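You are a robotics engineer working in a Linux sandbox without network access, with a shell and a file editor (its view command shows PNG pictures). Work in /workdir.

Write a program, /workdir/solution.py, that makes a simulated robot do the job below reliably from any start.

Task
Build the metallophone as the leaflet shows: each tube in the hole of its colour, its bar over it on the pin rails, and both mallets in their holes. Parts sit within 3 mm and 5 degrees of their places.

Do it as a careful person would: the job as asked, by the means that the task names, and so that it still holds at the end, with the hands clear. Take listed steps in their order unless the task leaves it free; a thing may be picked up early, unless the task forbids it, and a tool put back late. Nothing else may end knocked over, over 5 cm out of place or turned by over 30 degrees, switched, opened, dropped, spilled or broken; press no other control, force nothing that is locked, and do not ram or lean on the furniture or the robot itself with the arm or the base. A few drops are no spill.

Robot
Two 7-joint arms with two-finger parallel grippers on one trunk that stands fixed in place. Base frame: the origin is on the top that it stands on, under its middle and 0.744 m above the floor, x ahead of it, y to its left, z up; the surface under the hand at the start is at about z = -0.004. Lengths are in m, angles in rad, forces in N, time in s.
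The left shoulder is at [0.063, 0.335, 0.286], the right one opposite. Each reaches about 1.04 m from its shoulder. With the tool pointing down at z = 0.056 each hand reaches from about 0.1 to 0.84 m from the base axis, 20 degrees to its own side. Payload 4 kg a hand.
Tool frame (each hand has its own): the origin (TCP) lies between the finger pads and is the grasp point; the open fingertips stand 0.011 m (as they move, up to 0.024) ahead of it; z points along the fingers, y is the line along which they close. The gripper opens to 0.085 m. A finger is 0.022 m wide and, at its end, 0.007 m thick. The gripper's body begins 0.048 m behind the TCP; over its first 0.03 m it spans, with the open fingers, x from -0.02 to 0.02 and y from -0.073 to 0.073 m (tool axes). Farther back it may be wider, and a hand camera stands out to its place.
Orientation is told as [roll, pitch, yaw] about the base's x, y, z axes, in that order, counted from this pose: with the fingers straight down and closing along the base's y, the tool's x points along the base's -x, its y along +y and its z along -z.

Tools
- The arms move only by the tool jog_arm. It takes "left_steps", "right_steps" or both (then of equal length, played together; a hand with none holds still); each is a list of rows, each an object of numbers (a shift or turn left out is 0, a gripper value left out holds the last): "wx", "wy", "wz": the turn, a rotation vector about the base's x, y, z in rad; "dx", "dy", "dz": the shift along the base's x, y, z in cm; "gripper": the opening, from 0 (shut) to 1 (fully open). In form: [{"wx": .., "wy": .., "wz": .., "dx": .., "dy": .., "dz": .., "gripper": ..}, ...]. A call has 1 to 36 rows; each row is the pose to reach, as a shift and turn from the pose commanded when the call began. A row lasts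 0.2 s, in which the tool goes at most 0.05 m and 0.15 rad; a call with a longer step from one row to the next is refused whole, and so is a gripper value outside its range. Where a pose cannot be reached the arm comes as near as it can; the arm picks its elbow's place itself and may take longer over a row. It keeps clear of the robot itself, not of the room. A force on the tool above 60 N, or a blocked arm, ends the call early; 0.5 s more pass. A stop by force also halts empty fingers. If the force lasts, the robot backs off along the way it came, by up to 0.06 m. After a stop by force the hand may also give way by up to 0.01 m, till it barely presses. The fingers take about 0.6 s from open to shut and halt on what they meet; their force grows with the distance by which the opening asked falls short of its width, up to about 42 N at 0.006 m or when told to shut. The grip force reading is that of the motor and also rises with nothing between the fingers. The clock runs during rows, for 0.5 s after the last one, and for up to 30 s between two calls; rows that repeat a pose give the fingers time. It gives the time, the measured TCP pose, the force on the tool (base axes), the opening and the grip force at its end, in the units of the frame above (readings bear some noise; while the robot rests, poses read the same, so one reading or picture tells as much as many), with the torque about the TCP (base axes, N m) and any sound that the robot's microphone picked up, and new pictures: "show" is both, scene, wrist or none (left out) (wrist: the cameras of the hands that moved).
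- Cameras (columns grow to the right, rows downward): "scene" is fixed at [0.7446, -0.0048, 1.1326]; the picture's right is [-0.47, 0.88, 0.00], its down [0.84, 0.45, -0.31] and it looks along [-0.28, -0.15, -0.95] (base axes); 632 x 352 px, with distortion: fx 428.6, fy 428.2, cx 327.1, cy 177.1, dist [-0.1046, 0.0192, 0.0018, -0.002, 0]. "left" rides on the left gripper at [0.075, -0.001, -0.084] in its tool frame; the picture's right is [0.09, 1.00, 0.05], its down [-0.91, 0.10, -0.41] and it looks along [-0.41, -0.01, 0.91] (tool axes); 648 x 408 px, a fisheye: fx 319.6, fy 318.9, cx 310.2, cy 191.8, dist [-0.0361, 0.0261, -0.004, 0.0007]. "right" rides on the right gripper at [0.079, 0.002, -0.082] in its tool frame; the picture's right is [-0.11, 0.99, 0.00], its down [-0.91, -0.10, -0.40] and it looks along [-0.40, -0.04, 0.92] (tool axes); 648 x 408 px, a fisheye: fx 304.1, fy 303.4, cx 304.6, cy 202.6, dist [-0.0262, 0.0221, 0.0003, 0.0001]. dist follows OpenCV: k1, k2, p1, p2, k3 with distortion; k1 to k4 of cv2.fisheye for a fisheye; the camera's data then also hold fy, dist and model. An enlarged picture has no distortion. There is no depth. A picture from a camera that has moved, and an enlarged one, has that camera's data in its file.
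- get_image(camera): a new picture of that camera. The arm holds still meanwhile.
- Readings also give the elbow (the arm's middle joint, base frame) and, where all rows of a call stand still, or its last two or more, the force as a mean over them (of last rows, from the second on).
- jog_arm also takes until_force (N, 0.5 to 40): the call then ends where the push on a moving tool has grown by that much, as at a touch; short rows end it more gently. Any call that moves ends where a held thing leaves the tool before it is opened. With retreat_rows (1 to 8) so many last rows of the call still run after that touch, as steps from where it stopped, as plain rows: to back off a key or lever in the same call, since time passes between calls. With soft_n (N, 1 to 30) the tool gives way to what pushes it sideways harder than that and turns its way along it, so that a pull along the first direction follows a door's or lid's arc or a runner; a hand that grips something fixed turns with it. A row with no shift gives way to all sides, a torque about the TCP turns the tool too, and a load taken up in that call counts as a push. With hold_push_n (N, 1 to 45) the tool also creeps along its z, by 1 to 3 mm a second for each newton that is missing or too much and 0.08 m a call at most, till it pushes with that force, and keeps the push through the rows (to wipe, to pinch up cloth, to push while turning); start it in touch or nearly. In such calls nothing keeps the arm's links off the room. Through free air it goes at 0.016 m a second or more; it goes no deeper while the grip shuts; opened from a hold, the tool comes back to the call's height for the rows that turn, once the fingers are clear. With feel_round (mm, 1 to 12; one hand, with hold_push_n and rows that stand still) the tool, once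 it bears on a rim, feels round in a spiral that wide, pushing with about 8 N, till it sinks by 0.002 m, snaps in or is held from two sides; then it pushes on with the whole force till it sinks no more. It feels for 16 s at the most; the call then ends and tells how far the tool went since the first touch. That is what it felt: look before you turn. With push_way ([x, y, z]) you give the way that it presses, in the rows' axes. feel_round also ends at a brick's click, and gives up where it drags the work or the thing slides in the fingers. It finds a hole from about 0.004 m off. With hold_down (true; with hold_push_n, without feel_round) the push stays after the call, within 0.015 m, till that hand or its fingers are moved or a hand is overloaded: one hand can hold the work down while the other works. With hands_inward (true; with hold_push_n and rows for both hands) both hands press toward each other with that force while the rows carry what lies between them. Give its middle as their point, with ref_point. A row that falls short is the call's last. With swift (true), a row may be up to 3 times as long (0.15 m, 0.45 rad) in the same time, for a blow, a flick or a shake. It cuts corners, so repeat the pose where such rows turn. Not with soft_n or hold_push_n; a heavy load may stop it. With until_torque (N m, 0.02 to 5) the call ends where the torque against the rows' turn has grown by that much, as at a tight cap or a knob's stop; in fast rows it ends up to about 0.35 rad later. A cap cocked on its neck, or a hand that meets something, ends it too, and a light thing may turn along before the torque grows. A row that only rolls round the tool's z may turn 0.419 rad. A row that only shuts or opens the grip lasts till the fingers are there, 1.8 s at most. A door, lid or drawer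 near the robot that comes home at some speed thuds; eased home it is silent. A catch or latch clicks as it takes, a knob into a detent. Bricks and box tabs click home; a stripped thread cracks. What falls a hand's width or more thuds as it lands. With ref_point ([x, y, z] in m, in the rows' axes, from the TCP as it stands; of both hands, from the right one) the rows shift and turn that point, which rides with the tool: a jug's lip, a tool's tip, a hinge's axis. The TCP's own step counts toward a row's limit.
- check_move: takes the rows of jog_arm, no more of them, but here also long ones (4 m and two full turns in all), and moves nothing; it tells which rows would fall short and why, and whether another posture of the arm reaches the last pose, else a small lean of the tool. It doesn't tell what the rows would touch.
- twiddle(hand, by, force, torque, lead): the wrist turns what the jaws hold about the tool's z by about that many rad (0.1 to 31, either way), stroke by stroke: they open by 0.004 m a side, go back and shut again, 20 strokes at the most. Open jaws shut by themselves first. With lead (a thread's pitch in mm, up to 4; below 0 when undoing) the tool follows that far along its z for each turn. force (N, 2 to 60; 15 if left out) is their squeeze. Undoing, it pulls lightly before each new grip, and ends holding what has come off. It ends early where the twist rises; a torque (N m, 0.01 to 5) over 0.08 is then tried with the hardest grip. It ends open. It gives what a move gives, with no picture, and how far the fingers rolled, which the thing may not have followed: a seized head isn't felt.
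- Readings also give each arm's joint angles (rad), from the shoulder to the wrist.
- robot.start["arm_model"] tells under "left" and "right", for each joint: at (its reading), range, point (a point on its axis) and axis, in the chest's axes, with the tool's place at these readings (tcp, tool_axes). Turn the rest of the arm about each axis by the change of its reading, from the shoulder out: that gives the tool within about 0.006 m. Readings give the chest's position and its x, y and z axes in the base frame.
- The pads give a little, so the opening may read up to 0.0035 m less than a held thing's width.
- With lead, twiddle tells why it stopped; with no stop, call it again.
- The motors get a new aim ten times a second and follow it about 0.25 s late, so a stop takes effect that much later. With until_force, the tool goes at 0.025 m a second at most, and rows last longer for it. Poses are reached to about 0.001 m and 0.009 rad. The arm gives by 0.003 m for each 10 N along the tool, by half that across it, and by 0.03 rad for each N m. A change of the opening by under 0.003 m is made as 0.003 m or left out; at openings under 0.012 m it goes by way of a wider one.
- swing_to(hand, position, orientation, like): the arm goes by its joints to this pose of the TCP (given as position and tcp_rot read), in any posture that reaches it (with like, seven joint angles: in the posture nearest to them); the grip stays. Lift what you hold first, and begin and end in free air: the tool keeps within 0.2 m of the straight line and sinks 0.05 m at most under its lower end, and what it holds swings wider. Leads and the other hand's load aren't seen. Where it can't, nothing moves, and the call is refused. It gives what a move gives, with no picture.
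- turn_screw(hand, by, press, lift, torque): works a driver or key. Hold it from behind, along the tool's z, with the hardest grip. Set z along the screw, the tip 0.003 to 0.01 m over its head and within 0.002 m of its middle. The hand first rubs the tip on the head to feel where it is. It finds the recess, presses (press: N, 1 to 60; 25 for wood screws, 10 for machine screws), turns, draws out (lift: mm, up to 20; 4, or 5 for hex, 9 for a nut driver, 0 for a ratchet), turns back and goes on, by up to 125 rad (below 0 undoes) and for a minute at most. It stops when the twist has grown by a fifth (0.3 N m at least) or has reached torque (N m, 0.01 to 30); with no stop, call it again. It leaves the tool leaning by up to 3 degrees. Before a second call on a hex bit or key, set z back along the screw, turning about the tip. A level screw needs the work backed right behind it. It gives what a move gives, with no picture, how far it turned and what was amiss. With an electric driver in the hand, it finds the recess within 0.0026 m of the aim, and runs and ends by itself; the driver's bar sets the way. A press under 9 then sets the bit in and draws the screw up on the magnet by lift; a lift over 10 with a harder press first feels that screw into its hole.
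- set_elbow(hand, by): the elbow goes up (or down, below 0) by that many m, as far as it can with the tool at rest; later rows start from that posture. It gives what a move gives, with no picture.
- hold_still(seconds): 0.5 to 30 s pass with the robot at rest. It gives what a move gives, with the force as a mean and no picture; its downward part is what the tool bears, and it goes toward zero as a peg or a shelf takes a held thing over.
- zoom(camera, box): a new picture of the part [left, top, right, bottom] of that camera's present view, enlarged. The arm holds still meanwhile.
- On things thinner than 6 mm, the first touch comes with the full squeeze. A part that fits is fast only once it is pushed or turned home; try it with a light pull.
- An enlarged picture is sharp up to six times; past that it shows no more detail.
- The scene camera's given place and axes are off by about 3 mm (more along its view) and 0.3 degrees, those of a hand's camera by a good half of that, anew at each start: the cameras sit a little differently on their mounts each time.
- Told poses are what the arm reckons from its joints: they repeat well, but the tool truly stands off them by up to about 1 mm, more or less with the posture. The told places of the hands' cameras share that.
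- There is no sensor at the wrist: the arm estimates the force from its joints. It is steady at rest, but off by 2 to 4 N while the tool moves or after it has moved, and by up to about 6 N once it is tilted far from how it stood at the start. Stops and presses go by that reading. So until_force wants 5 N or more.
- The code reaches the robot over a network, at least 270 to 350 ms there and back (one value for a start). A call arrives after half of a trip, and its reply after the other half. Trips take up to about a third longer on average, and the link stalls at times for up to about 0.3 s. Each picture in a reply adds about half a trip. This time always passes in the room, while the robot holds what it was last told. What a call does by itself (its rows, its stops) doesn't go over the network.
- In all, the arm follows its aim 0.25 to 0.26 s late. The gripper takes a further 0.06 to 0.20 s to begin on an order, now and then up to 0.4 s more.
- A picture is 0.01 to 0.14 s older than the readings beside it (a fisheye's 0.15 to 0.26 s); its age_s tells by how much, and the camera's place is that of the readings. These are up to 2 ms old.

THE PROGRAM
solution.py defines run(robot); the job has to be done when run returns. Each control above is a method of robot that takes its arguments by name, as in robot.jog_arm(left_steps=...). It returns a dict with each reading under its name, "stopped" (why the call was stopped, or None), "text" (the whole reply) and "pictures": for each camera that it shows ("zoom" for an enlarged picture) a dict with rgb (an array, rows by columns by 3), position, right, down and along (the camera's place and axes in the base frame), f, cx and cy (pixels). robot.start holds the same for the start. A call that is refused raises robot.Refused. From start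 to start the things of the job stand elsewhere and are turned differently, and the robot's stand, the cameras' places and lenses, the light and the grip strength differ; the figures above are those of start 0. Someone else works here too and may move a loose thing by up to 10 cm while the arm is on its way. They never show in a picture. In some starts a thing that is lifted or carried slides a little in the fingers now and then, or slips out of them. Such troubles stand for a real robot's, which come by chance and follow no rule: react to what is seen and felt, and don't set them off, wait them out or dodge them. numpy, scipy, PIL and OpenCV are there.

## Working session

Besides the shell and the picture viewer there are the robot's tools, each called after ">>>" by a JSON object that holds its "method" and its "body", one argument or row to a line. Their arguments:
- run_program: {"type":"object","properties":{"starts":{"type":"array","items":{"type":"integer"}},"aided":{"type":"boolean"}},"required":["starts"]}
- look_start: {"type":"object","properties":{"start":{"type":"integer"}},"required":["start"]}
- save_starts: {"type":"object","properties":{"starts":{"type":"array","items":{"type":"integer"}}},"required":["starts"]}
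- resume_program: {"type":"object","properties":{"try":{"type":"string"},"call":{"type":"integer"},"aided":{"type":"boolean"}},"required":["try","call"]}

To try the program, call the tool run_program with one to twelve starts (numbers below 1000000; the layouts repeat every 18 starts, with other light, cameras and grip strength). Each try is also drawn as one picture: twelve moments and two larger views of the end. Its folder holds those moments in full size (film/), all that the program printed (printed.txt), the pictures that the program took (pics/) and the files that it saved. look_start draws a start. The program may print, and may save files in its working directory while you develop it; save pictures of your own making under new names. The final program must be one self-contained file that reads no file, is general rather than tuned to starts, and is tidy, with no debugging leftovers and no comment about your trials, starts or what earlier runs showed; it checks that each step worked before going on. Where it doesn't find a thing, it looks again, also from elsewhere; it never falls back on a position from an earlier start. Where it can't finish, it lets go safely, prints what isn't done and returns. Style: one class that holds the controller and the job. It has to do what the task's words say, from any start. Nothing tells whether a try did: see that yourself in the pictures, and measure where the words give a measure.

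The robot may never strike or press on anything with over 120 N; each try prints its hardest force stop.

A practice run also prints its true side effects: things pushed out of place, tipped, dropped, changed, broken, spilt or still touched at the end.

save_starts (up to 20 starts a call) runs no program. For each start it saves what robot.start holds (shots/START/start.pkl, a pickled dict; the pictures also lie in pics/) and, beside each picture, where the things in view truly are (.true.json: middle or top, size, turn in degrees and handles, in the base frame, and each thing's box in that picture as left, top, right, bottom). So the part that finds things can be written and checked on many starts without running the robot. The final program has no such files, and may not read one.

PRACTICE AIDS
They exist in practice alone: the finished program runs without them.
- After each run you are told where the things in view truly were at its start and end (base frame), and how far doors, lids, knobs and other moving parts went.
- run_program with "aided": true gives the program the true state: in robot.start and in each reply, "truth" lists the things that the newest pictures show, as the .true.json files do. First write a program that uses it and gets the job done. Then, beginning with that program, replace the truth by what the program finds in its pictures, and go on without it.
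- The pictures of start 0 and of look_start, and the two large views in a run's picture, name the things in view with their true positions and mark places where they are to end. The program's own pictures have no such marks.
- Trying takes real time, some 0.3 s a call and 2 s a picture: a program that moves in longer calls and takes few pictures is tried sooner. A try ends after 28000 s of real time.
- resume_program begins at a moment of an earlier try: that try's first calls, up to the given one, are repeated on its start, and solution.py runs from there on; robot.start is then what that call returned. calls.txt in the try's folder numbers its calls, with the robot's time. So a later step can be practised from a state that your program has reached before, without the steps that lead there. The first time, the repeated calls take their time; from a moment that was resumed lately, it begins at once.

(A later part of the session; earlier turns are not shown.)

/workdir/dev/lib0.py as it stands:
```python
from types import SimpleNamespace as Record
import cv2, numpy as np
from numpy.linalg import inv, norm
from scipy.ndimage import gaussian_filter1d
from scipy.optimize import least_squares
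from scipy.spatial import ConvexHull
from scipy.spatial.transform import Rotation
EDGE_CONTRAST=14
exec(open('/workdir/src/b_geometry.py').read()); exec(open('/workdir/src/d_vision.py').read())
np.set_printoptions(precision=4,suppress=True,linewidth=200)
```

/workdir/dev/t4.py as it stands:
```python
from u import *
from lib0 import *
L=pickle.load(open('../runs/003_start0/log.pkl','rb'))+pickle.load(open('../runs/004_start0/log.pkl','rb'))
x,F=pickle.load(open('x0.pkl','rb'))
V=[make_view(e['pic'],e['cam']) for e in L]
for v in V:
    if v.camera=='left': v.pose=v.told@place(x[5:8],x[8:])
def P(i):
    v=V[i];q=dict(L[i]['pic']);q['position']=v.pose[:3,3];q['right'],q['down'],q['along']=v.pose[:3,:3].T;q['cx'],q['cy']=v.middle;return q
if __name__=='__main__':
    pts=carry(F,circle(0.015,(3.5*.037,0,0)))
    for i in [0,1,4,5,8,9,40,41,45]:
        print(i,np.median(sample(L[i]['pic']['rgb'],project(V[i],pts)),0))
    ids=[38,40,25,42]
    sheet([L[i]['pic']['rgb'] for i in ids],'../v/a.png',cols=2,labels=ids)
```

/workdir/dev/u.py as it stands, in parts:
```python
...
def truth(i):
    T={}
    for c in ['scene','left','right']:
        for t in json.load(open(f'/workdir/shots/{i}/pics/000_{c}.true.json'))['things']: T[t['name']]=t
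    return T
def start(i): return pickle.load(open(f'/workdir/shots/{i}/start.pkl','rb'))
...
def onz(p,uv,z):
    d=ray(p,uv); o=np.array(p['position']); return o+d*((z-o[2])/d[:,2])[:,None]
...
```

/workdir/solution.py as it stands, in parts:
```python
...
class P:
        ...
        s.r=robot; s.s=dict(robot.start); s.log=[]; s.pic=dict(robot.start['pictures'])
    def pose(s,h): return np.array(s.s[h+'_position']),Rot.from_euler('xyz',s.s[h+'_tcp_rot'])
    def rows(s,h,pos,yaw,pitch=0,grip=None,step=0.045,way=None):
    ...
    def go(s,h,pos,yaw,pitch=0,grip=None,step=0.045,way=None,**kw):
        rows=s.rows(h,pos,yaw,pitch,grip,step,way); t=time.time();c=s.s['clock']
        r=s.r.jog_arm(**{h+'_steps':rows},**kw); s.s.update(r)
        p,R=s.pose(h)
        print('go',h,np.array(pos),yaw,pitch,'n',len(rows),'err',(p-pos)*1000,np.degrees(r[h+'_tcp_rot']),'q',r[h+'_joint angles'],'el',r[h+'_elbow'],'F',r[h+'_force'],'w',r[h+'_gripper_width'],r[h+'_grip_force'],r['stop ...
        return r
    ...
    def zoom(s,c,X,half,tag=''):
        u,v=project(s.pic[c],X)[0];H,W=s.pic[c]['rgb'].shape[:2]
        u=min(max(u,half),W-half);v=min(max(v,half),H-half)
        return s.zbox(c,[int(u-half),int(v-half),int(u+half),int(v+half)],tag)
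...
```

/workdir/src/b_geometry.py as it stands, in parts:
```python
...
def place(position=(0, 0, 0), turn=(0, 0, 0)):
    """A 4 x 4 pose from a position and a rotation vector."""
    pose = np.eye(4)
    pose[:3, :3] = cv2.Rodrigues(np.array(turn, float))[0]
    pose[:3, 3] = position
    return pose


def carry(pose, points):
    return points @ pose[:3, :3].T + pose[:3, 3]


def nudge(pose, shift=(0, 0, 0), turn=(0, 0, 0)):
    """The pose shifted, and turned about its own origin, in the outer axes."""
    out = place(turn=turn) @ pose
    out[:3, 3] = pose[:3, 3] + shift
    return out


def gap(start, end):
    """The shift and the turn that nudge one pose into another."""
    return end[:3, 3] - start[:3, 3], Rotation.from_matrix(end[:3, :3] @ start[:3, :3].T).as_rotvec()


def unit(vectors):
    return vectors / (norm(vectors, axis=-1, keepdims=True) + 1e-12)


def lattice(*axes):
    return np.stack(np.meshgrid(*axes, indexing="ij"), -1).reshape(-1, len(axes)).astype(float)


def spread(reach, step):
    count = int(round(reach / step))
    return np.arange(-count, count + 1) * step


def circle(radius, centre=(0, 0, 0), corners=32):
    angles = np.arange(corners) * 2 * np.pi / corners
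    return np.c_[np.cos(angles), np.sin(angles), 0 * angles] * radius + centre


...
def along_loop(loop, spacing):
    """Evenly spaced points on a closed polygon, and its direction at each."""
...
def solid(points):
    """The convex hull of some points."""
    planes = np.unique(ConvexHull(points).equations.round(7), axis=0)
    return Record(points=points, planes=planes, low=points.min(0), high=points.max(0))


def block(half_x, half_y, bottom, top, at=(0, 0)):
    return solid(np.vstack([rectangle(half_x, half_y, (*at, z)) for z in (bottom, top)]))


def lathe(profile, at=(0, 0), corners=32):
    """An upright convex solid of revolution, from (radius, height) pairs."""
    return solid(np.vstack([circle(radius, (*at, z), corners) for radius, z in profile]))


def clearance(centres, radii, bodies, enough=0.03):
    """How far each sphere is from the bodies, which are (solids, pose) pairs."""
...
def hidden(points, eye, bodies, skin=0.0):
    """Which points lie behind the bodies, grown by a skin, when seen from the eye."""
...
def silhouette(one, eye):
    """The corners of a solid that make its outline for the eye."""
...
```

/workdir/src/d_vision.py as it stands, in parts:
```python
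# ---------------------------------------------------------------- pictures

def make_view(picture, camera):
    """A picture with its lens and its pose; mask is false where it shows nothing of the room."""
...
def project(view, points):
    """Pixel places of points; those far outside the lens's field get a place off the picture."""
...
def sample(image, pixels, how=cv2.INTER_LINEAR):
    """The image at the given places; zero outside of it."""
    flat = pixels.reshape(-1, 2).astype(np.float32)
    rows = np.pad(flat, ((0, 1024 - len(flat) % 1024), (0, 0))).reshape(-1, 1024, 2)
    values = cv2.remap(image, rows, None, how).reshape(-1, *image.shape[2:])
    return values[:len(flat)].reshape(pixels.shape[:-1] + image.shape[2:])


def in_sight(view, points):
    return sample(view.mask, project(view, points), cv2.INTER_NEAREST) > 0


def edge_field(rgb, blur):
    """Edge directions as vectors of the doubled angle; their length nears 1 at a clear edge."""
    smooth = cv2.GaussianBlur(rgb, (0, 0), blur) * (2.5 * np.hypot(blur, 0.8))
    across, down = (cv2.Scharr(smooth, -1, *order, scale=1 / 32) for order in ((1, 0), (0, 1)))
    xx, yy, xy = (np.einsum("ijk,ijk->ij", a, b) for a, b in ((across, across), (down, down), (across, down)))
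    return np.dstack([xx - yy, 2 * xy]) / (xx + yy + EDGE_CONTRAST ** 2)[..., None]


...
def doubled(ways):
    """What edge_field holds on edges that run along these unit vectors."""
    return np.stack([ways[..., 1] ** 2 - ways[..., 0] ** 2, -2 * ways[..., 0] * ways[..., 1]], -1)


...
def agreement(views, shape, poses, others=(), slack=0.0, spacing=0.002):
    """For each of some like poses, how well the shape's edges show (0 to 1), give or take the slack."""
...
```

View /workdir/v/a.png

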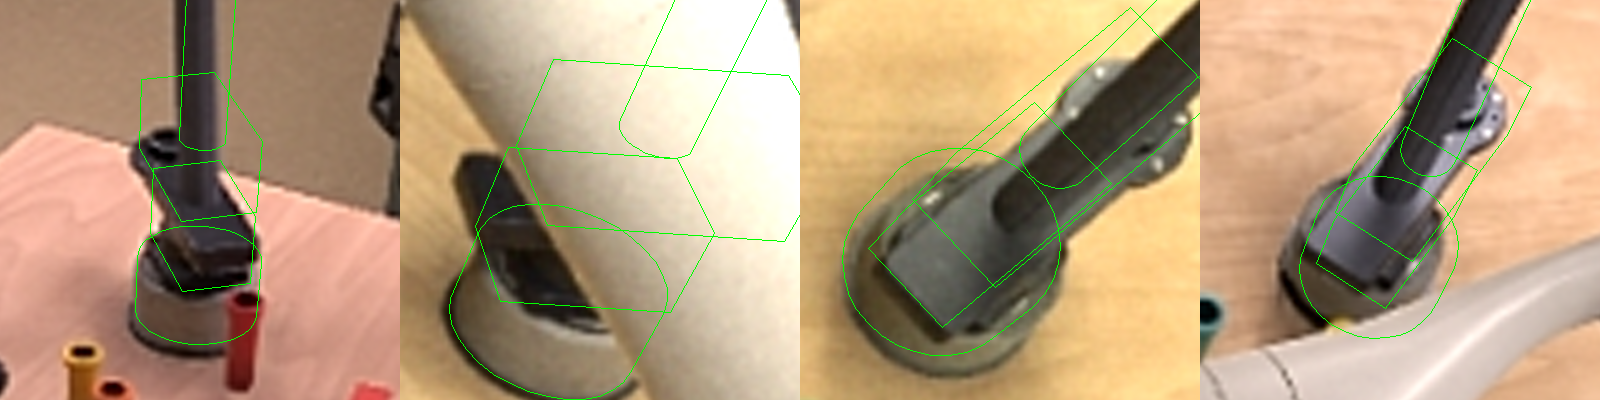

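```bash
cd /workdir/dev && df -h /workdir | tail -1 && python3 - <<'E'
from t4 import *
f=lambda X:carry(inv(F),X)*1000
print('foot bottom',f(onz(P(41),np.array([(1441,845),(1836,883)])-(1296,648),-.004)))
for h in (.006,.008,.01): print('foot top',h,f(onz(P(41),np.array([(1439,859),(1838,899),(1447,931),(1469,909),(1795,940)])-(1296,648),-.004+h))[:,:2].round(1).tolist())
for h in (.008,.01,.012): print('plate bottom',h,f(onz(P(41),np.array([(1403,1015),(1845,1058)])-(1296,648),F[2,3]-h))[:,:2].round(1).tolist())
for i in range(18):
    s=start(i);print(i,s['left_joint angles'],s['right_joint angles'])
E
cd /workdir/src && cat > a_head.py <<'E'
"""Build the metallophone in the leaflet's order: tubes, pin rails, bars, mallets.

Every thing is a small model of convex solids. The same models serve to find it in pictures,
to measure it to a fraction of a millimetre, and to keep the hands clear of it.
Lengths are in metres, angles in radians, and poses are 4 x 4 matrices.
"""
from itertools import product
from types import SimpleNamespace as Record

import cv2
import numpy as np
from numpy.linalg import inv, norm
from scipy.ndimage import gaussian_filter1d
from scipy.optimize import least_squares
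from scipy.spatial import ConvexHull
from scipy.spatial.transform import Rotation

HANDS = ("left", "right")
UP = np.array([0.0, 0.0, 1.0])
FINGERS_DOWN = np.diag([-1.0, 1.0, -1.0])
FULL_OPENING = 0.085
ROW_SHIFT, ROW_TURN, ROWS_A_CALL = 0.045, 0.14, 36
STRETCH = (0.262, 0.727)        # usable distances from shoulder to wrist
OVERHEAD = 0.36                 # a tool this high clears all that stands on the table
EDGE_CONTRAST = 14.0            # grey levels of an edge that counts half

# The kit at its nominal size, from the lowest note to the highest; its true size is measured.
COLOURS = {"red": (170, 45, 40), "orange": (215, 110, 45), "yellow": (210, 175, 50), "green": (60, 135, 65),
           "teal": (50, 135, 140), "blue": (55, 90, 175), "purple": (105, 65, 155), "pink": (205, 115, 155)}
TUBE_LENGTHS = 0.082 * 2 ** (-np.array([0, 2, 4, 5, 7, 9, 11, 12]) / 12)
HOLES_X = (np.arange(8) - 3.5) * 0.037
DOWELS = np.array([[-0.156, 0.0497], [0.156, 0.03265]])
PINS_Y = np.interp(HOLES_X, *DOWELS.T)
MALLET_HOLE = (0.1733, 0.06215)
FRAME_HEIGHT, DOWEL_HEIGHT, COLLAR_HEIGHT = 0.1013, 0.0139, 0.0102
RAIL_HEIGHT, FELT_HEIGHT, PIN_HEIGHT = 0.0165, 0.002, 0.0143
BAR_WIDTH, BAR_HEIGHT = 0.028, 0.0061
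BALL_RADIUS, SHAFT_LENGTH = 0.013, 0.19


E
cat > c_shapes.py <<'E'
# ---------------------------------------------------------------- the things

def make_shape(size, drawn, marks=(), undrawn=(), paint=(), tips=(), level=0.0, width=0.0, entry=0.0):
    """A thing's model, scaled to its size.

    drawn: solids whose outline shows; marks: further visible loops; paint: points that bear its colour;
    level: height of the face that shows from above; width: what the fingers span;
    tips: points that must meet the hole or the pins; entry: how far above its seat they first do.
    """
    drawn, undrawn = ([solid(one.points * size) for one in solids] for solids in (drawn, undrawn))
    return Record(drawn=drawn, solids=drawn + undrawn, marks=[loop * size for loop in marks],
                  paint=np.reshape(paint, (-1, 3)) * size, tips=np.reshape(tips, (-1, 3)) * size,
                  level=level * size, width=width * size, entry=entry * size)


def frame_shape(size):
    """Origin in the middle of the top face, x towards the high notes, y towards the back."""
    dowel = [(0.00383, 0), (0.00383, DOWEL_HEIGHT - 0.002), (0.0026, DOWEL_HEIGHT)]
    dowels = [lathe(dowel, (x, y * side), 16) for x, y in DOWELS for side in (1, -1)]
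    rings = [circle(radius, (x, 0, 0)) for x in HOLES_X for radius in (0.0172, 0.0129)]
    holes = [circle(0.0041, (MALLET_HOLE[0], MALLET_HOLE[1] * side, 0)) for side in (1, -1)]
    legs = [block(half_x, half_y, -FRAME_HEIGHT, top, (x, 0)) for x in (-0.15, 0.15)
            for half_x, half_y, top in ((0.007, 0.066, -0.01), (0.02, 0.081, 0.008 - FRAME_HEIGHT))]
    return make_shape(size, [block(0.1853, 0.0777, -0.01, 0)] + dowels, rings + holes, legs,
                      paint=[circle(0.0152, (x, 0, 0)) for x in HOLES_X])


def tube_shape(size, note):
    """Origin in the middle of the collar."""
    top = COLLAR_HEIGHT / 2
    foot = top - TUBE_LENGTHS[note]
    collar = lathe([(0.0143, top), (0.0148, top - 0.0005), (0.0148, -top)])
    pipe = lathe([(0.0119, -top), (0.0119, foot + 0.0008), (0.0111, foot)])
    paint = [circle(0.0126, (0, 0, top), 24), circle(0.0149, corners=12),
             *(circle(0.012, (0, 0, foot * share), 12) for share in (0.35, 0.6))]
    return make_shape(size, [collar, pipe], [circle(0.0106, (0, 0, top))], paint=np.vstack(paint),
                      tips=(0, 0, foot), level=top, width=0.0295, entry=-top - foot)


def rail_shape(size):
    """Origin in the middle of the wood, x along it."""
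    half, top = norm(DOWELS[1] - DOWELS[0]) / 2, RAIL_HEIGHT / 2
    felt = top + FELT_HEIGHT
    pin = [(0.0023, felt), (0.0023, felt + PIN_HEIGHT - 0.002), (0.0013, felt + PIN_HEIGHT)]
    solids = [block(half + 0.0118, 0.0078, -top, top), block(half - 0.0102, 0.0059, top, felt)]
    solids += [lathe(pin, (x * half / DOWELS[1, 0], 0), 12) for x in HOLES_X]
    return make_shape(size, solids, [circle(0.00445, (x, 0, top)) for x in (-half, half)],
                      paint=lattice((HOLES_X[1:, None] - [0.014, 0.023]).ravel(), [-0.002, 0.002], [felt]),
                      tips=[(-half, 0, -top), (half, 0, -top)], level=top, width=0.0156, entry=DOWEL_HEIGHT)


def bar_shape(size, note):
    """Origin in its middle, x along it towards the top of its letter."""
    hole, top = PINS_Y[note], BAR_HEIGHT / 2
    stations = np.outer([-1, 1], [0.014, hole / 2 + 0.004, hole - 0.008, hole + 0.01, hole * 1.6]).ravel()
    return make_shape(size, [block(hole / 0.554, BAR_WIDTH / 2, -top, top)],
                      [circle(0.0032, (x, 0, z)) for x in (-hole, hole) for z in (-top, top)],
                      paint=lattice(stations, [-0.008, 0, 0.008], [-top, top]),
                      tips=[(-hole, 0, -top), (hole, 0, -top)], level=top, width=BAR_WIDTH, entry=PIN_HEIGHT)


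def mallet_shape(size):
    """Origin in the middle of the ball, with the shaft hanging down."""
    ball = lathe([(BALL_RADIUS * np.sin(a), BALL_RADIUS * np.cos(a)) for a in np.linspace(0.15, 3, 12)], corners=20)
    shaft = lathe([(0.0035, -BALL_RADIUS), (0.0035, 0.001 - SHAFT_LENGTH), (0.0026, -SHAFT_LENGTH)], corners=16)
    return make_shape(size, [ball, shaft], paint=ball.points[::5], tips=(0, 0, -SHAFT_LENGTH),
                      width=2 * BALL_RADIUS, entry=FRAME_HEIGHT)


def leaflet_shape(size):
    """Origin in the middle of its lower edge; it leans back towards y."""
    slope = place(turn=(np.pi / 3, 0, 0))
    board = solid(carry(slope, block(0.21, 0.1485, -0.003, 0, (0, 0.1485)).points))
    return make_shape(size, [board], undrawn=[block(0.21, 0.075, 0, 0.004, (0, 0.075))],
                      paint=carry(slope, lattice(spread(0.2, 0.01), [0.15], [0])), level=0.13)


def finger_length(opening):
    """How far the fingertips stand ahead of the tool's origin; they swing on an arc."""
    return 0.0572 * np.sqrt(1 - (opening / 0.1144 - 0.092) ** 2) - 0.0324


def gripper_spheres(opening):
    """Gripper, camera and wrist as rows of x, y, z and radius in the tool's frame."""
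    half, tip = opening / 2, finger_length(opening)
    rows = [(x, half + 0.0036, tip - back, 0.0036)
            for x in np.linspace(-0.0074, 0.0074, 4) for back in np.arange(0.0036, 0.036, 0.005)]
    rows += [(0, half + 0.008, tip - back, 0.0065) for back in np.arange(0.012, 0.042, 0.007)]
    links = [(0.011, (half + 0.011, tip - 0.044), (0.013, -0.075)), (0.006, (0.062, tip - 0.096), (0.04, -0.085)),
             (0.006, (half + 0.028, tip - 0.05), (0.062, tip - 0.096))]
    rows += [(x * side, *at, 0.008) for x, *ends in links for side in (1, -1) for at in np.linspace(*ends, 5)]
    rows += [(0, half + 0.018, tip - 0.047, 0.009), (0, 0.012, -0.062, 0.015), (0, 0.026, -0.082, 0.016),
             (-0.042, 0.004, -0.096, 0.016), (0.066, 0.011, -0.155, 0.016), (0.066, 0.032, -0.155, 0.016)]
    rows += [(x, -y, z, radius) for x, y, z, radius in rows]
    rows += [(*at, 0.012) for at in circle(0.027, (0, 0, -0.113), 10)]
    rows += [(0, 0, -back, 0.04) for back in np.arange(0.135, 0.3, 0.03)]
    return np.array(rows + [(0.082, 0, -0.1, 0.021), (0.055, 0, -0.118, 0.01)])


def tool_pose(position, angles):
    """The tool's pose from a position and roll, pitch and yaw as the robot tells them."""
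    pose = place(position)
    pose[:3, :3] = Rotation.from_euler("xyz", angles).as_matrix() @ FINGERS_DOWN
    return pose


def tool_angles(pose):
    return Rotation.from_matrix(pose[:3, :3] @ FINGERS_DOWN).as_euler("xyz")


E
cat > e_search.py <<'E'
def plan_view(view, cells, others):
    """The picture laid onto a level grid of points, and how much it can be trusted at each."""
    eye, pixels = view.pose[:3, 3], project(view, cells)
    drop = eye[2] - cells[0, 0, 2]
    coarseness = ((cells - eye) ** 2).sum(-1) / (view.focal[0] * drop)
    seen = sample(view.mask, pixels, cv2.INTER_NEAREST)
    steps = np.array([cells[0, 1] - cells[0, 0], cells[1, 0] - cells[0, 0]])
    for solids, pose in others:
        for one in solids:
            rays = carry(pose, one.points) - eye
            if rays[:, 2].min() > -drop:
                shadow = (eye - rays * drop / rays[:, 2:].clip(None, -0.02) - cells[0, 0]) @ steps.T / CELL ** 2
                cv2.fillConvexPoly(seen, cv2.convexHull(shadow.astype(np.int32)), 0)
    smooth = cv2.GaussianBlur(view.rgb, (0, 0), max(0.4 * CELL * view.focal[0] / drop, 0.3))
    trust = cv2.erode(seen, np.ones((3, 3))) / (1 + (coarseness / 0.0025) ** 4)
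    return sample(smooth, pixels), trust.astype(np.float32)


def footprint(shape, rest):
    """Edge points, their directions and painted points of a resting shape, seen from above."""
    eye = carry(inv(rest), 10 * UP)
    loops = [silhouette(one, eye) for one in shape.drawn] + shape.marks
    points, ways = map(np.vstack, zip(*(along_loop(loop, CELL) for loop in loops)))
    shown, painted = (~hidden(at, eye, [(shape.solids, np.eye(4))], -0.00005) for at in (points, shape.paint))
    return carry(rest, points[shown]), ways[shown] @ rest[:3, :3].T, carry(rest, shape.paint[painted])


def search(views, shape, area, heights, colour=None, rest=np.eye(4), yaws=(0,), others=(), edges=1.0, count=3):
    """Slide a resting shape over an area, which is a pose and two half lengths.

    Gives the best (score, pose) pairs; the shape's origin lies at one of the heights.
    """
    ground, half_x, half_y = area
    xs, ys = spread(half_x, CELL), spread(half_y, CELL)
    cells = carry(ground, lattice(xs, ys, [0])).reshape(len(xs), len(ys), 3).transpose(1, 0, 2).copy()
    points, ways, paint = footprint(shape, rest)
    radius = int(norm(points[:, :2], axis=1).max() / CELL) + 2
    found = []
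    for height in heights:
        cells[..., 2] = height + shape.level * abs(rest[2, 2])
        evidence, weight = np.zeros(cells.shape, np.float32), 0.15
        for view in views:
            rgb, trust = plan_view(view, cells, others)
            evidence[..., :2] += edge_field(rgb, 0.7) * trust[..., None]
            if colour is not None:
                evidence[..., 2] += likeness(rgb * view.balance, colour) * trust
            weight += trust
        evidence = np.pad(evidence / weight[..., None], ((radius, radius), (radius, radius), (0, 0)))
        best, best_yaw = np.full(cells.shape[:2], -9, np.float32), np.zeros(cells.shape[:2])
        for yaw in yaws:
            turn = place(turn=(0, 0, yaw))[:2, :3].T
            stamp = np.zeros((2 * radius + 1, 2 * radius + 1, 3), np.float32)
            column, row = (points @ turn / CELL + radius).round().astype(int).T
            np.add.at(stamp[..., :2], (row, column), edges * doubled(unit(ways @ turn)) / len(points))
            column, row = (paint @ turn / CELL + radius).round().astype(int).T
            np.add.at(stamp[..., 2], (row, column), 1 / len(paint))
            score = cv2.matchTemplate(evidence, stamp, cv2.TM_CCORR)
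            best_yaw[score > best] = yaw
            best = np.maximum(best, score)
        for _ in range(count):
            _, score, _, (column, row) = cv2.minMaxLoc(best)
            pose = ground @ place(turn=(0, 0, best_yaw[row, column])) @ rest
            pose[:3, 3] = (*cells[row, column, :2], height)
            found.append((score, pose))
            body = points @ place(turn=(0, 0, best_yaw[row, column]))[:2, :3].T / CELL + (column, row)
            cv2.fillConvexPoly(best, cv2.convexHull(body.astype(np.int32)), -9)
    return sorted(found, key=lambda pair: -pair[0])[:count]


def tint(rgb):
    """Hue and saturation as a complex number."""
    red, green, blue = np.moveaxis(np.asarray(rgb, np.float32), -1, 0)
    return (red - (green + blue) / 2 + 0.866j * (green - blue)) / ((red + green + blue) / 3 + 15)


def likeness(rgb, colour):
    """How much like a colour these are, from 0 to 1. Shade and glare count far less than hue."""
    wanted = tint(colour)
    off = (tint(rgb) - wanted) * np.exp(-1j * np.angle(wanted))
    shade = np.log((np.mean(rgb, -1) + 15) / (np.mean(colour) + 15))
    return 1 / (1 + (off.real / (0.12 + 0.3 * abs(wanted))) ** 2 + (off.imag / 0.17) ** 2 + (shade / 0.6) ** 2)


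def colours_at(view, shape, pose, others=()):
    """The colours at a shape's painted points; not a number where they are hidden."""
    points, eye = carry(pose, shape.paint), view.pose[:3, 3]
    unseen = hidden(points, eye, [(shape.solids, pose)], -0.0002) | hidden(points, eye, others)
    return np.where((in_sight(view, points) & ~unseen)[:, None], sample(view.rgb, project(view, points)), np.nan)


def best_of(views, shape, pose, changes, others=(), slack=0.0, spacing=0.004):
    """The score and pose of that change (a shift and a turn) which suits the pictures best."""
    poses = [nudge(pose, change[:3], change[3:]) for change in changes]
    scores = agreement(views, shape, poses, others, slack, spacing)
    return scores.max(), poses[scores.argmax()]


def slides(reach, step, yaw=0.0, yaw_step=1.0, rise=0.0):
    """Changes of a thing that stays level."""
    return lattice(spread(reach, step), spread(reach, step), spread(rise, 2 * step), [0], [0], spread(yaw, yaw_step))


E
cat > f_arms.py <<'E'
# ---------------------------------------------------------------- the controller and the job

class MetallophoneBuilder:
    def __init__(self, robot):
        self.robot = robot
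        self.readings = dict(robot.start)
        self.aim = {hand: self.tool(hand) for hand in HANDS}
        self.arms = {hand: self.measure_arm(hand) for hand in HANDS}
        self.cameras = {name: Record(lens=make_view(picture, name), error=np.eye(4), balance=np.ones(3, np.float32))
                        for name, picture in robot.start["pictures"].items()}
        for hand in HANDS:
            self.cameras[hand].mount = inv(self.tool(hand)) @ self.cameras[hand].lens.told
        trunk = [lathe([(0.054, -0.01), (0.054, 0.05)]), block(0.085, 0.029, 0.05, 0.125, (-0.035, 0)),
                 lathe([(0.02, 0.1), (0.02, 1.0)], (-0.004, 0))]
        trunk += [lathe([(0.055, -0.01), (0.055, 0.33)], arm.shoulder[:2]) for arm in self.arms.values()]
        self.trunk = (trunk, np.eye(4))
        self.size = 1.0
        self.frame = self.leaflet = None
        self.parts, self.furniture = [], []
        self.held = None

    # ------------------------------------------------------------ the arms

    def measure_arm(self, hand):
        model = self.robot.start["arm_model"][hand]
        joints = np.array(model["point"]) + self.readings["chest position"]
        return Record(shoulder=np.r_[joints[0, :2], joints[1, 2]], upper=norm(joints[3] - joints[1]),
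                      fore=norm(joints[5] - joints[3]), wrist=norm(np.subtract(model["tcp"], model["point"][5])),
                      sense=np.sign(np.dot(model["axis"][6], np.array(model["tool_axes"])[2])))

    def tool(self, hand):
        return tool_pose(self.readings[hand + "_position"], self.readings[hand + "_tcp_rot"])

    def opening(self, hand):
        return self.readings[hand + "_gripper_width"]

    def posture(self, hand, tool):
        """The arm with its elbow up: how far it stretches, how its wrist bends, and its last joint's twist."""
        arm = self.arms[hand]
        wrist = tool[:3, 3] - arm.wrist * tool[:3, 2]
        stretch, out = norm(wrist - arm.shoulder), unit(wrist - arm.shoulder)
        ahead = min((stretch ** 2 + arm.upper ** 2 - arm.fore ** 2) / (2 * stretch), arm.upper)
        elbow = arm.shoulder + ahead * out + np.sqrt(arm.upper ** 2 - ahead ** 2) * unit(UP - out[2] * out)
        x, y, z = unit(wrist - elbow) @ tool[:3, :3]
        return Record(stretch=stretch, elbow=elbow, wrist=wrist, bend=np.arccos(z), twist=np.arctan2(y, x))

    def arm_spheres(self, hand, elbow, wrist):
        centres = np.vstack([np.linspace(self.arms[hand].shoulder, elbow, 10), np.linspace(elbow, wrist, 8)])
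        return np.c_[centres, np.full(len(centres), 0.048)]

    def within_reach(self, hand, tool, spare=0.0):
        """The pose, shifted on the level as far as the arm's length needs."""
        out = self.posture(hand, tool).wrist - self.arms[hand].shoulder
        least, most = (np.sqrt(max(bound ** 2 - out[2] ** 2, 0.03)) for bound in np.add(STRETCH, [spare, -spare]))
        level = out * [1, 1, 0]
        return nudge(tool, unit(level) * np.clip(norm(level), least, most) - level)

    def rows(self, hand, poses):
        changes = (gap(self.aim[hand], pose) for pose in poses)
        return [dict(zip(("dx", "dy", "dz", "wx", "wy", "wz"), np.r_[100 * shift, turn].tolist()))
                for shift, turn in changes]

    def move(self, hand, poses, opening=None, step=ROW_SHIFT, rest=0, **stops):
        """Go through the poses in straight lines and then stand for some rows. False if it was stopped."""
        path, last = [], self.aim[hand]
        for pose in poses:
            shift, turn = gap(last, pose)
            count = int(max(norm(shift) / step, norm(turn) / ROW_TURN)) + 1
            path += [nudge(last, shift * share, turn * share) for share in np.arange(1, count + 1) / count]
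            last = pose
        path += [last] * rest
        for first in range(0, len(path), ROWS_A_CALL):
            some = path[first:first + ROWS_A_CALL]
            rows = self.rows(hand, some)
            if opening is not None:
                rows[0]["gripper"] = min(opening / FULL_OPENING, 1.0)
            reply = self.robot.jog_arm(**{hand + "_steps": rows}, **stops)
            self.readings.update(reply)
            shift, turn = gap(some[-1], self.tool(hand))
            if reply["stopped"] or norm(shift) > 0.004 or norm(turn) > 0.03:
                self.aim[hand] = self.tool(hand)
                return False
            self.aim[hand] = nudge(some[-1], shift / 4, turn / 4)
        return True

    def set_fingers(self, hand, opening):
        return self.move(hand, [], opening, rest=1)

    def raise_elbow(self, hand):
        """Keep the arm's links high above the things on the table."""
        wanted = self.posture(hand, self.tool(hand)).elbow - self.readings[hand + "_elbow"]
        if norm(wanted) > 0.07 and wanted[2] > 0.012:
            try:
                self.readings.update(self.robot.set_elbow(hand=hand, by=float(wanted[2])))
            except self.robot.Refused:
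                pass

    def bodies(self, without=None):
        things = [thing for thing in (self.frame, self.leaflet, *self.parts)
                  if thing is not None and thing is not without and thing.pose is not None]
        return [(thing.shape.solids, thing.pose) for thing in things]

    def room(self, hand, tools, opening, without=None, grip=None):
        """The free room round the hand and arm at each pose; with a grip, round that part in it, too."""
        tools, spheres = np.array(tools), gripper_spheres(opening)
        if grip is not None:
            spheres = np.vstack([spheres, np.pad(carry(inv(grip), without.skin), ((0, 0), (0, 1)))])
        centres = spheres[:, :3] @ tools[:, :3, :3].transpose(0, 2, 1) + tools[:, None, :3, 3]
        free = clearance(centres, spheres[:, 3], self.bodies(without) + self.furniture + [self.trunk]).min(1)
        if self.leaflet is not None:
            postures = [self.posture(hand, tool) for tool in tools]
            links = np.array([self.arm_spheres(hand, posture.elbow, posture.wrist) for posture in postures])
            free = np.minimum(free, clearance(links[..., :3], links[..., 3], self.bodies(without)).min(1))
        return free

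    def route(self, hand, start, twist, goal, opening, part=None, grip=None):
        """Poses that lead up, across and down to the goal, as low as is safe. The wrist turns the free way."""
        first, last = tool_angles(start), tool_angles(goal)
        shoulder = self.arms[hand].shoulder
        bearings = [np.arctan2(*(end[1::-1, 3] - shoulder[1::-1])) for end in (start, goal)]
        spin = self.posture(hand, goal).twist - twist + bearings[1] - bearings[0]
        last[2] += 2 * np.pi * round((first[2] + spin - last[2]) / (2 * np.pi))
        lowest = max(start[2, 3], goal[2, 3], 0 if self.leaflet else OVERHEAD)
        ends = self.room(hand, [start, goal], opening, part, grip)
        best = None
        for height, berth in product(np.arange(lowest, max(lowest, OVERHEAD) + 0.13, 0.03), (0, 0.17)):
            tops = [np.r_[end[:2, 3], height] for end in (start, goal)]
            count = int(max(norm(tops[1] - tops[0]) / 0.02, norm(last - first) / 0.065)) + 2
            across = np.linspace(*tops, count)
            across[:, :2] = unit(across[:, :2]) * np.maximum(norm(across[:, :2], axis=1), berth)[:, None]
            corners = [tool_pose(*both) for both in zip([tops[0], *across, tops[1]],
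                                                        [first, *np.linspace(first, last, count), last])]
            path = [start]
            for corner in [self.within_reach(hand, corner) for corner in corners] + [goal]:
                shift = corner[:3, 3] - path[-1][:3, 3]
                path += [nudge(corner, -back) for back in np.linspace(shift, 0, int(norm(shift) / 0.021) + 2)[1:]]
            places = np.array(path)[:, :3, 3]
            wanted = np.min([np.full(len(path), 0.015), *(free - 0.002 + 0.05 * norm(places - at, axis=1)
                                                          for free, at in zip(ends, places[[0, -1]]))], 0)
            spare = (self.room(hand, path, opening, part, grip) - wanted).min()
            if best is None or spare > best[0] + 0.001 or spare >= 0:
                best = spare, path
            if spare >= 0:
                break
        return best[1] if best[0] > -0.008 else None

    def twist(self, hand):
        return -self.arms[hand].sense * self.readings[hand + "_joint angles"][6]

    def travel(self, hand, goal, opening=None):
        """Take the hand, with what it holds, to a pose in free air and let it come to rest."""
        load = (self.held.part, self.held.grip) if self.held and self.held.hand == hand else ()
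        path = self.route(hand, self.aim[hand], self.twist(hand), goal, opening or self.opening(hand), *load)
        if path is None or not self.move(hand, thinned(path, ROW_SHIFT, ROW_TURN), opening, rest=2):
            return False
        self.raise_elbow(hand)
        return True

    def park(self, hand):
        """Wait high up at the arm's own side, out of the other arm's way."""
        side = np.sign(self.arms[hand].shoulder[1])
        spot = np.array([0.26, 0.55 * side, OVERHEAD + 0.04])
        if norm(self.tool(hand)[:3, 3] - spot) > 0.03:
            self.travel(hand, tool_pose(spot, (0, 0, 0.83 * side + np.pi + np.clip(self.twist(hand), -2.4, 2.4))))

    # ------------------------------------------------------------ the cameras

    def camera_now(self, name):
        camera = self.cameras[name]
        told = self.tool(name) @ camera.mount if name in HANDS else camera.lens.told
        return Record(**{**vars(camera.lens), "pose": told @ camera.error})

    def look(self, name, points=None):
        """A new picture, enlarged on some points if any are given, with the robot masked out."""
        if points is None:
            picture = self.robot.get_image(camera=name)["pictures"][name]
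        else:
            lens = self.camera_now(name)
            limit = np.array(lens.mask.shape[::-1])
            pixels = project(lens, points)
            pixels = pixels[pixels[:, 0] > -999].clip(0, limit) if pixels.max() > -999 else limit[None] / 2
            low, high = (pixels.min(0) - 12).clip(0, limit - 40), (pixels.max(0) + 12).clip(40, limit)
            picture = self.robot.zoom(camera=name, box=[int(edge) for edge in (*low, *high)])["pictures"]["zoom"]
        view = self.corrected(make_view(picture, name))
        for hand in HANDS:
            tool, spheres = self.tool(hand), gripper_spheres(self.opening(hand))
            if hand == name:
                spheres = spheres[spheres[:, 2] > -0.09]
            spheres = np.c_[carry(tool, spheres[:, :3]), spheres[:, 3] * 1.25 + 0.0015]
            if hand != name:
                links = self.arm_spheres(hand, self.readings[hand + "_elbow"], self.posture(hand, tool).wrist)
                spheres = np.vstack([spheres, links]) + [0, 0, 0, 0.008]
            mask_out(view, spheres)
        return view

    def corrected(self, view):
        camera = self.cameras[view.camera]
        view.pose, view.balance = view.told @ camera.error, camera.balance
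        return view

    def look_down_on(self, hand, target, twist, height=OVERHEAD, lean=0.0):
        """Take the hand's camera to where it sees the target from above, or as near as the arm comes."""
        out = target - self.arms[hand].shoulder
        tool = tool_pose(np.r_[target[:2], height], (0, -lean, np.arctan2(out[1], out[0]) + np.pi + twist))
        camera = tool @ self.cameras[hand].mount
        ray = camera[:3, :3] @ [0, -0.15, 1]
        tool[:3, 3] += target - camera[:3, 3] - ray * (target[2] - camera[2, 3]) / ray[2]
        tool[0, 3] = max(tool[0, 3], 0.2 + 0.3 * max(tool[0, 2], 0))
        self.park(HANDS[hand == "left"])
        return self.travel(hand, self.within_reach(hand, tool, 0.025), FULL_OPENING)

E
cat >> b_geometry.py <<'E'
def thinned(path, shift, turn):
    """Drop poses from a path as far as the steps that remain stay this short."""
    kept = [path[0]]
    for pose, after in zip(path[1:], path[2:]):
        if any(norm(change) >= most for change, most in zip(gap(kept[-1], after), (shift, turn))):
            kept.append(pose)
        elif unit(pose[:3, 3] - kept[-1][:3, 3]) @ (leg := after[:3, 3] - pose[:3, 3]) < 0.9 * norm(leg) - 0.001:
            kept.append(pose)
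    return kept[1:] + [path[-1]]


E
cat >> d_vision.py <<'E'
def mask_out(view, spheres):
    rays = unit(spheres[:, :3] - view.pose[:3, 3])
    first = unit(np.cross(rays, view.pose[:3, 0]))
    discs = circle(1, corners=12)[:, :2] @ np.stack([first, np.cross(rays, first)], 1)
    for rim in project(view, spheres[:, None, :3] + discs * spheres[:, None, 3:]):
        if rim.min() > -999:
            cv2.fillConvexPoly(view.mask, rim.round().astype(np.int32), 0)


E
sed -i 's/^EDGE_CONTRAST.*/&\nCELL = 0.002                    # grid on which things are searched for/' a_head.py
cat > g_survey.py <<'E'
    # ------------------------------------------------------------ finding the things

    def frame_in(self, view):
        """Search one picture for the frame. Gives the score, pose and size of the best match."""
        best = (0, None, 1.0)
        for size in (0.94, 0.98, 1.02, 1.06):
            shape = frame_shape(size)
            rings = Record(**{**vars(shape), "drawn": []})
            _, pose = search([view], rings, (place((0.45, 0, 0)), 0.35, 0.5), [FRAME_HEIGHT * size],
                             yaws=np.arange(0, np.pi, 0.04), count=1)[0]
            score, pose = best_of([view], shape, pose, slides(0.004, 0.001, 0.024, 0.006), slack=0.001)
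            if score > best[0]:
                best = (score, pose, size)
        score, pose, size = best
        if pose is not None:
            seen = np.nan_to_num(tint(self.ring_colours([view], frame_shape(size), pose)))
            wanted = np.conj(tint(list(COLOURS.values())))
            if (seen[::-1] @ wanted).real > (seen @ wanted).real:
                pose = pose @ place(turn=(0, 0, np.pi))
        return score, pose, size

    @staticmethod
    def ring_colours(views, shape, pose):
        colours = np.hstack([colours_at(view, shape, pose).reshape(8, -1, 3) for view in views])
        return np.ma.median(np.ma.masked_invalid(colours), 1).filled(np.nan)

    def find_frame(self):
        """Find the frame roughly with the fixed camera, or failing that with the hands' cameras."""
        for hand in HANDS:
            self.park(hand)
        for name, y in (("scene", 0), ("right", -0.15), ("left", 0.15), ("right", -0.4), ("left", 0.4)):
            if name in HANDS:
                self.look_down_on(name, np.array([0.45, y, 0.1]), 0.0)
            score, pose, size = self.frame_in(self.look(name))
            print('frame',name,score,pose[:3,3],size)#DEV
            if score > 0.45:
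                self.size, self.frame = size, Record(shape=frame_shape(size), pose=pose)
                return True
        return False

    def fly_over(self):
        """Pictures of the whole table from both hands, and enlarged ones of the frame."""
        wide, close = [], []
        ends = carry(self.frame.pose, np.array([[0.33, 0, -0.08], [-0.33, 0, -0.08]]))
        corners = carry(self.frame.pose, self.frame.shape.drawn[0].points)
        for hand, end in zip(HANDS, sorted(ends, key=lambda at: -at[1])):
            middle, way = self.frame.pose[:3, 3], np.sign(self.twist(hand))
            for target, twist, lean in ((end, 2.3, 0), (middle, 2.3, 0.4), (middle, 0.8, -0.3), (end, -0.6, 0),
                                        (middle, -0.8, 0), (middle, -2.3, 0)):
                self.look_down_on(hand, target, way * twist, lean=lean)
                if target is middle:
                    close.append(self.look(hand, corners))
                wide.append(self.look(hand))
        return wide, close

E
cat > z_tail.py <<'E'
    def build(self):
        self.find_frame()
        self.fly_over()


def run(robot):
    MetallophoneBuilder(robot).build()
E
cat > ../dev/rec.py <<'E'

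# ---- development recorder
import pickle as _pickle, time as _time, traceback as _tb
np.set_printoptions(precision=4, suppress=True, linewidth=200)
_run = run
class _Rec:
    def __init__(s, robot):
        s._r = robot; s.start = robot.start; s.Refused = robot.Refused; s.log = [('start', {}, s._strip(robot.start), 0)]
    def _strip(s, r):
        r = dict(r); r['pictures'] = {c: {k: v for k, v in p.items() if k != 'rgb'} for c, p in r.get('pictures', {}).items()}
        return r
    def __getattr__(s, name):
        def call(**kw):
            t = _time.time()
            try: r = getattr(s._r, name)(**kw)
            except s.Refused as e:
                s.log.append((name, kw, str(e), 0)); print('  !! refused', len(s.log)-1, name, e); raise
            s.log.append((name, kw, s._strip(r), _time.time() - t))
            if r['stopped']: print('  !! stopped', len(s.log)-1, r['stopped'][:150])
            for line in r['text'].split('\n'):
                if name != 'check_move' and ('reach' in line or 'sound' in line or 'heard' in line): print('  !!', len(s.log)-1, line[:200])
            return r
        return call
def run(robot):
    rec = _Rec(robot); t = _time.time(); c = _time.process_time()
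    try: _run(rec)
    except Exception: print('CRASH', _tb.format_exc())
    finally:
        _pickle.dump(rec.log, open('log.pkl', 'wb'))
        print('real %.0f cpu %.0f calls %d' % (_time.time() - t, _time.process_time() - c, len(rec.log)))
        print(' ' * 2500)
E
cat > ../dev/mk.sh <<'E'
#!/bin/bash
# mk.sh [final]: put the sources together into solution.py
cd /workdir
if [ "$1" = final ]; then cat src/*.py | grep -v '#DEV' > solution.py
else cat src/*.py dev/rec.py > solution.py; fi
cat src/*.py > dev/sol.py
python3 -m py_compile solution.py && wc -l solution.py
E
chmod +x ../dev/mk.sh; ../dev/mk.sh; cd ../dev; cat > t6.py <<'E'
from u import *
from sol import *
import time
np.set_printoptions(precision=4,suppress=True,linewidth=200)
for i in range(18):
    s=start(i);b=MetallophoneBuilder(Record(start=s));t=time.time()
    sc,p,size=b.frame_in(b.corrected(b.cameras['scene'].lens))
    print(i,round(sc,2),p[:3,3],np.degrees(np.arctan2(p[1,0],p[0,0])).round(),size,round(truth(i)['red tone bar']['size'][1]/.174,3),round(time.time()-t,1),[(round(b.twist(h),2),round(b.posture(h,b.tool(h)).twist,2)) for h in HANDS].__repr__().replace('np.float64',''))
E
python3 t6.py
```

```text
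/dev/vda        252G  1.6G   80G   2% /
foot bottom [[ 181.0055   83.1418 -101.2851]
 [ 182.3526  -82.6758 -101.2851]]
foot top 0.006 [[178.8, 83.0], [179.2, -83.9], [132.7, 83.9], [149.5, 72.5], [151.0, -72.7]]
foot top 0.008 [[180.8, 82.4], [181.2, -83.2], [135.1, 83.3], [151.7, 72.0], [153.3, -72.0]]
foot top 0.01 [[182.8, 81.8], [183.3, -82.5], [137.5, 82.7], [154.0, 71.5], [155.5, -71.4]]
plate bottom 0.008 [[190.2, 76.9], [191.5, -76.1]]
plate bottom 0.01 [[187.2, 77.7], [188.6, -77.1]]
plate bottom 0.012 [[184.2, 78.6], [185.6, -78.1]]
0 [0.564, 0.49, -0.187, 0.922, 0.089, 1.737, 2.426] [0.995, 0.272, 1.681, 1.758, -0.274, 1.421, -2.41]
1 [0.578, 0.492, -0.166, 0.927, 0.08, 1.726, 2.429] [0.34, 0.456, 1.058, 1.363, -0.394, 1.546, -2.463]
2 [0.033, 0.145, 0.489, 1.735, -0.07, 1.279, -2.669] [0.895, 0.478, 0.0, 1.332, 0.0, 1.332, 2.246]
3 [0.213, 0.276, 0.644, 1.597, -0.169, 1.326, -2.686] [0.696, 0.305, -0.089, 1.415, 0.028, 1.422, 2.356]
4 [0.585, 0.744, -0.11, 0.723, 0.075, 1.677, 2.482] [0.478, 0.257, 1.105, 1.424, -0.229, 1.599, -2.536]
5 [0.691, 0.527, 0.003, 0.845, -0.002, 1.77, 2.452] [0.688, 0.436, 1.332, 1.599, -0.426, 1.447, -2.464]
6 [0.471, 0.688, -0.246, 0.899, 0.155, 1.571, 2.48] [0.145, 0.318, 0.796, 1.426, -0.227, 1.491, -2.498]
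7 [0.686, 0.499, 0.012, 0.984, -0.007, 1.656, 2.466] [0.597, 0.291, 1.103, 1.382, -0.26, 1.62, -2.669]
8 [0.677, 0.525, -0.024, 0.852, 0.012, 1.765, 2.445] [1.958, -0.545, 1.178, 1.773, 0.499, 1.593, 2.314]
9 [0.787, 0.648, -0.023, 0.768, 0.014, 1.728, 2.339] [-0.002, 0.115, 0.602, 1.686, -0.066, 1.361, -2.527]
10 [0.635, 0.487, -0.051, 0.937, 0.024, 1.717, 2.464] [2.084, -0.677, 1.101, 1.752, 0.599, 1.707, 2.145]
11 [2.075, -0.66, 1.347, 1.616, 0.646, 1.667, 2.431] [0.805, 0.351, 0.007, 1.382, -0.003, 1.408, 2.344]
12 [0.599, 0.515, -0.171, 0.976, 0.086, 1.656, 2.398] [1.735, -0.578, 0.946, 1.723, 0.468, 1.761, 2.361]
13 [0.675, 0.888, -0.168, 0.44, 0.134, 1.815, 2.395] [0.171, 0.269, 0.803, 1.66, -0.199, 1.297, -2.473]
14 [0.6, 0.766, -0.119, 0.684, 0.082, 1.693, 2.466] [1.78, -0.572, 1.002, 1.761, 0.48, 1.698, 2.349]
15 [0.33, 0.609, -0.368, 0.949, 0.209, 1.614, 2.515] [1.99, -0.518, 1.164, 1.63, 0.476, 1.716, 2.335]
16 [0.607, 0.766, -0.101, 0.709, 0.07, 1.669, 2.468] [-0.351, 0.061, 0.291, 1.567, -0.019, 1.517, -2.501]
17 [0.562, 0.482, -0.173, 0.937, 0.079, 1.728, 2.44] [1.862, -0.555, 1.08, 1.745, 0.483, 1.67, 2.339]
852 solution.py
0 0.45 [ 0.442  -0.168   0.0993] 134.0 0.98 1.0 5.7 [((-2.43), (-2.48)), ((-2.41), (-2.8))]
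1 0.56 [ 0.447  -0.173   0.1033] 132.0 1.02 1.0 5.6 [((-2.43), (-2.48)), ((-2.46), (-2.83))]
2 0.53 [0.376  0.245  0.0993] 100.0 0.98 1.006 5.8 [((2.67), (2.76)), ((2.25), (2.24))]
3 0.62 [0.42   0.163  0.0952] 84.0 0.94 0.96 5.8 [((2.69), (2.87)), ((2.36), (2.38))]
4 0.59 [ 0.41   -0.174   0.1033] 121.0 1.02 1.057 5.8 [((-2.48), (-2.52)), ((-2.54), (-2.8))]
5 0.52 [ 0.454  -0.153   0.0993] 129.0 0.98 0.983 5.9 [((-2.45), (-2.45)), ((-2.46), (-2.94))]
6 0.33 [ 0.53   -0.217   0.0993] 140.0 0.98 0.971 5.8 [((-2.48), (-2.57)), ((-2.5), (-2.73))]
7 0.52 [ 0.496  -0.169   0.1074] 136.0 1.06 1.08 5.7 [((-2.47), (-2.46)), ((-2.67), (-2.96))]
8 0.65 [ 0.469  -0.133   0.0952] 140.0 0.94 0.931 5.6 [((-2.44), (-2.45)), ((2.31), (3.0))]
9 0.56 [ 0.374  -0.239   0.1033] 120.0 1.02 1.034 5.7 [((-2.34), (-2.34)), ((-2.53), (-2.61))]
10 0.38 [ 0.517  -0.195   0.0993] 137.0 0.98 0.983 5.7 [((-2.46), (-2.48)), ((2.14), (3.0))]
11 0.7 [0.41   0.041  0.1074] 100.0 1.06 1.075 5.6 [((-2.43), (3.12)), ((2.34), (2.34))]
12 0.63 [ 0.482  -0.168   0.0952] 142.0 0.94 0.966 5.5 [((-2.4), (-2.45)), ((2.36), (3.14))]
13 0.13 [0.357  0.238  0.0952] -92.0 0.94 0.948 5.4 [((-2.4), (-2.43)), ((-2.47), (-2.7))]
14 0.36 [ 0.461  -0.175   0.0993] 128.0 0.98 1.0 5.5 [((-2.47), (-2.5)), ((2.35), (3.11))]
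15 0.74 [ 0.46   -0.112   0.1033] 144.0 1.02 1.023 5.6 [((-2.52), (-2.64)), ((2.34), (2.99))]
16 0.57 [ 0.429  -0.183   0.0952] 121.0 0.94 0.966 5.5 [((-2.47), (-2.5)), ((-2.5), (-2.53))]
17 0.64 [ 0.507  -0.134   0.0952] 143.0 0.94 0.943 5.5 [((-2.44), (-2.49)), ((2.34), (3.06))]
```

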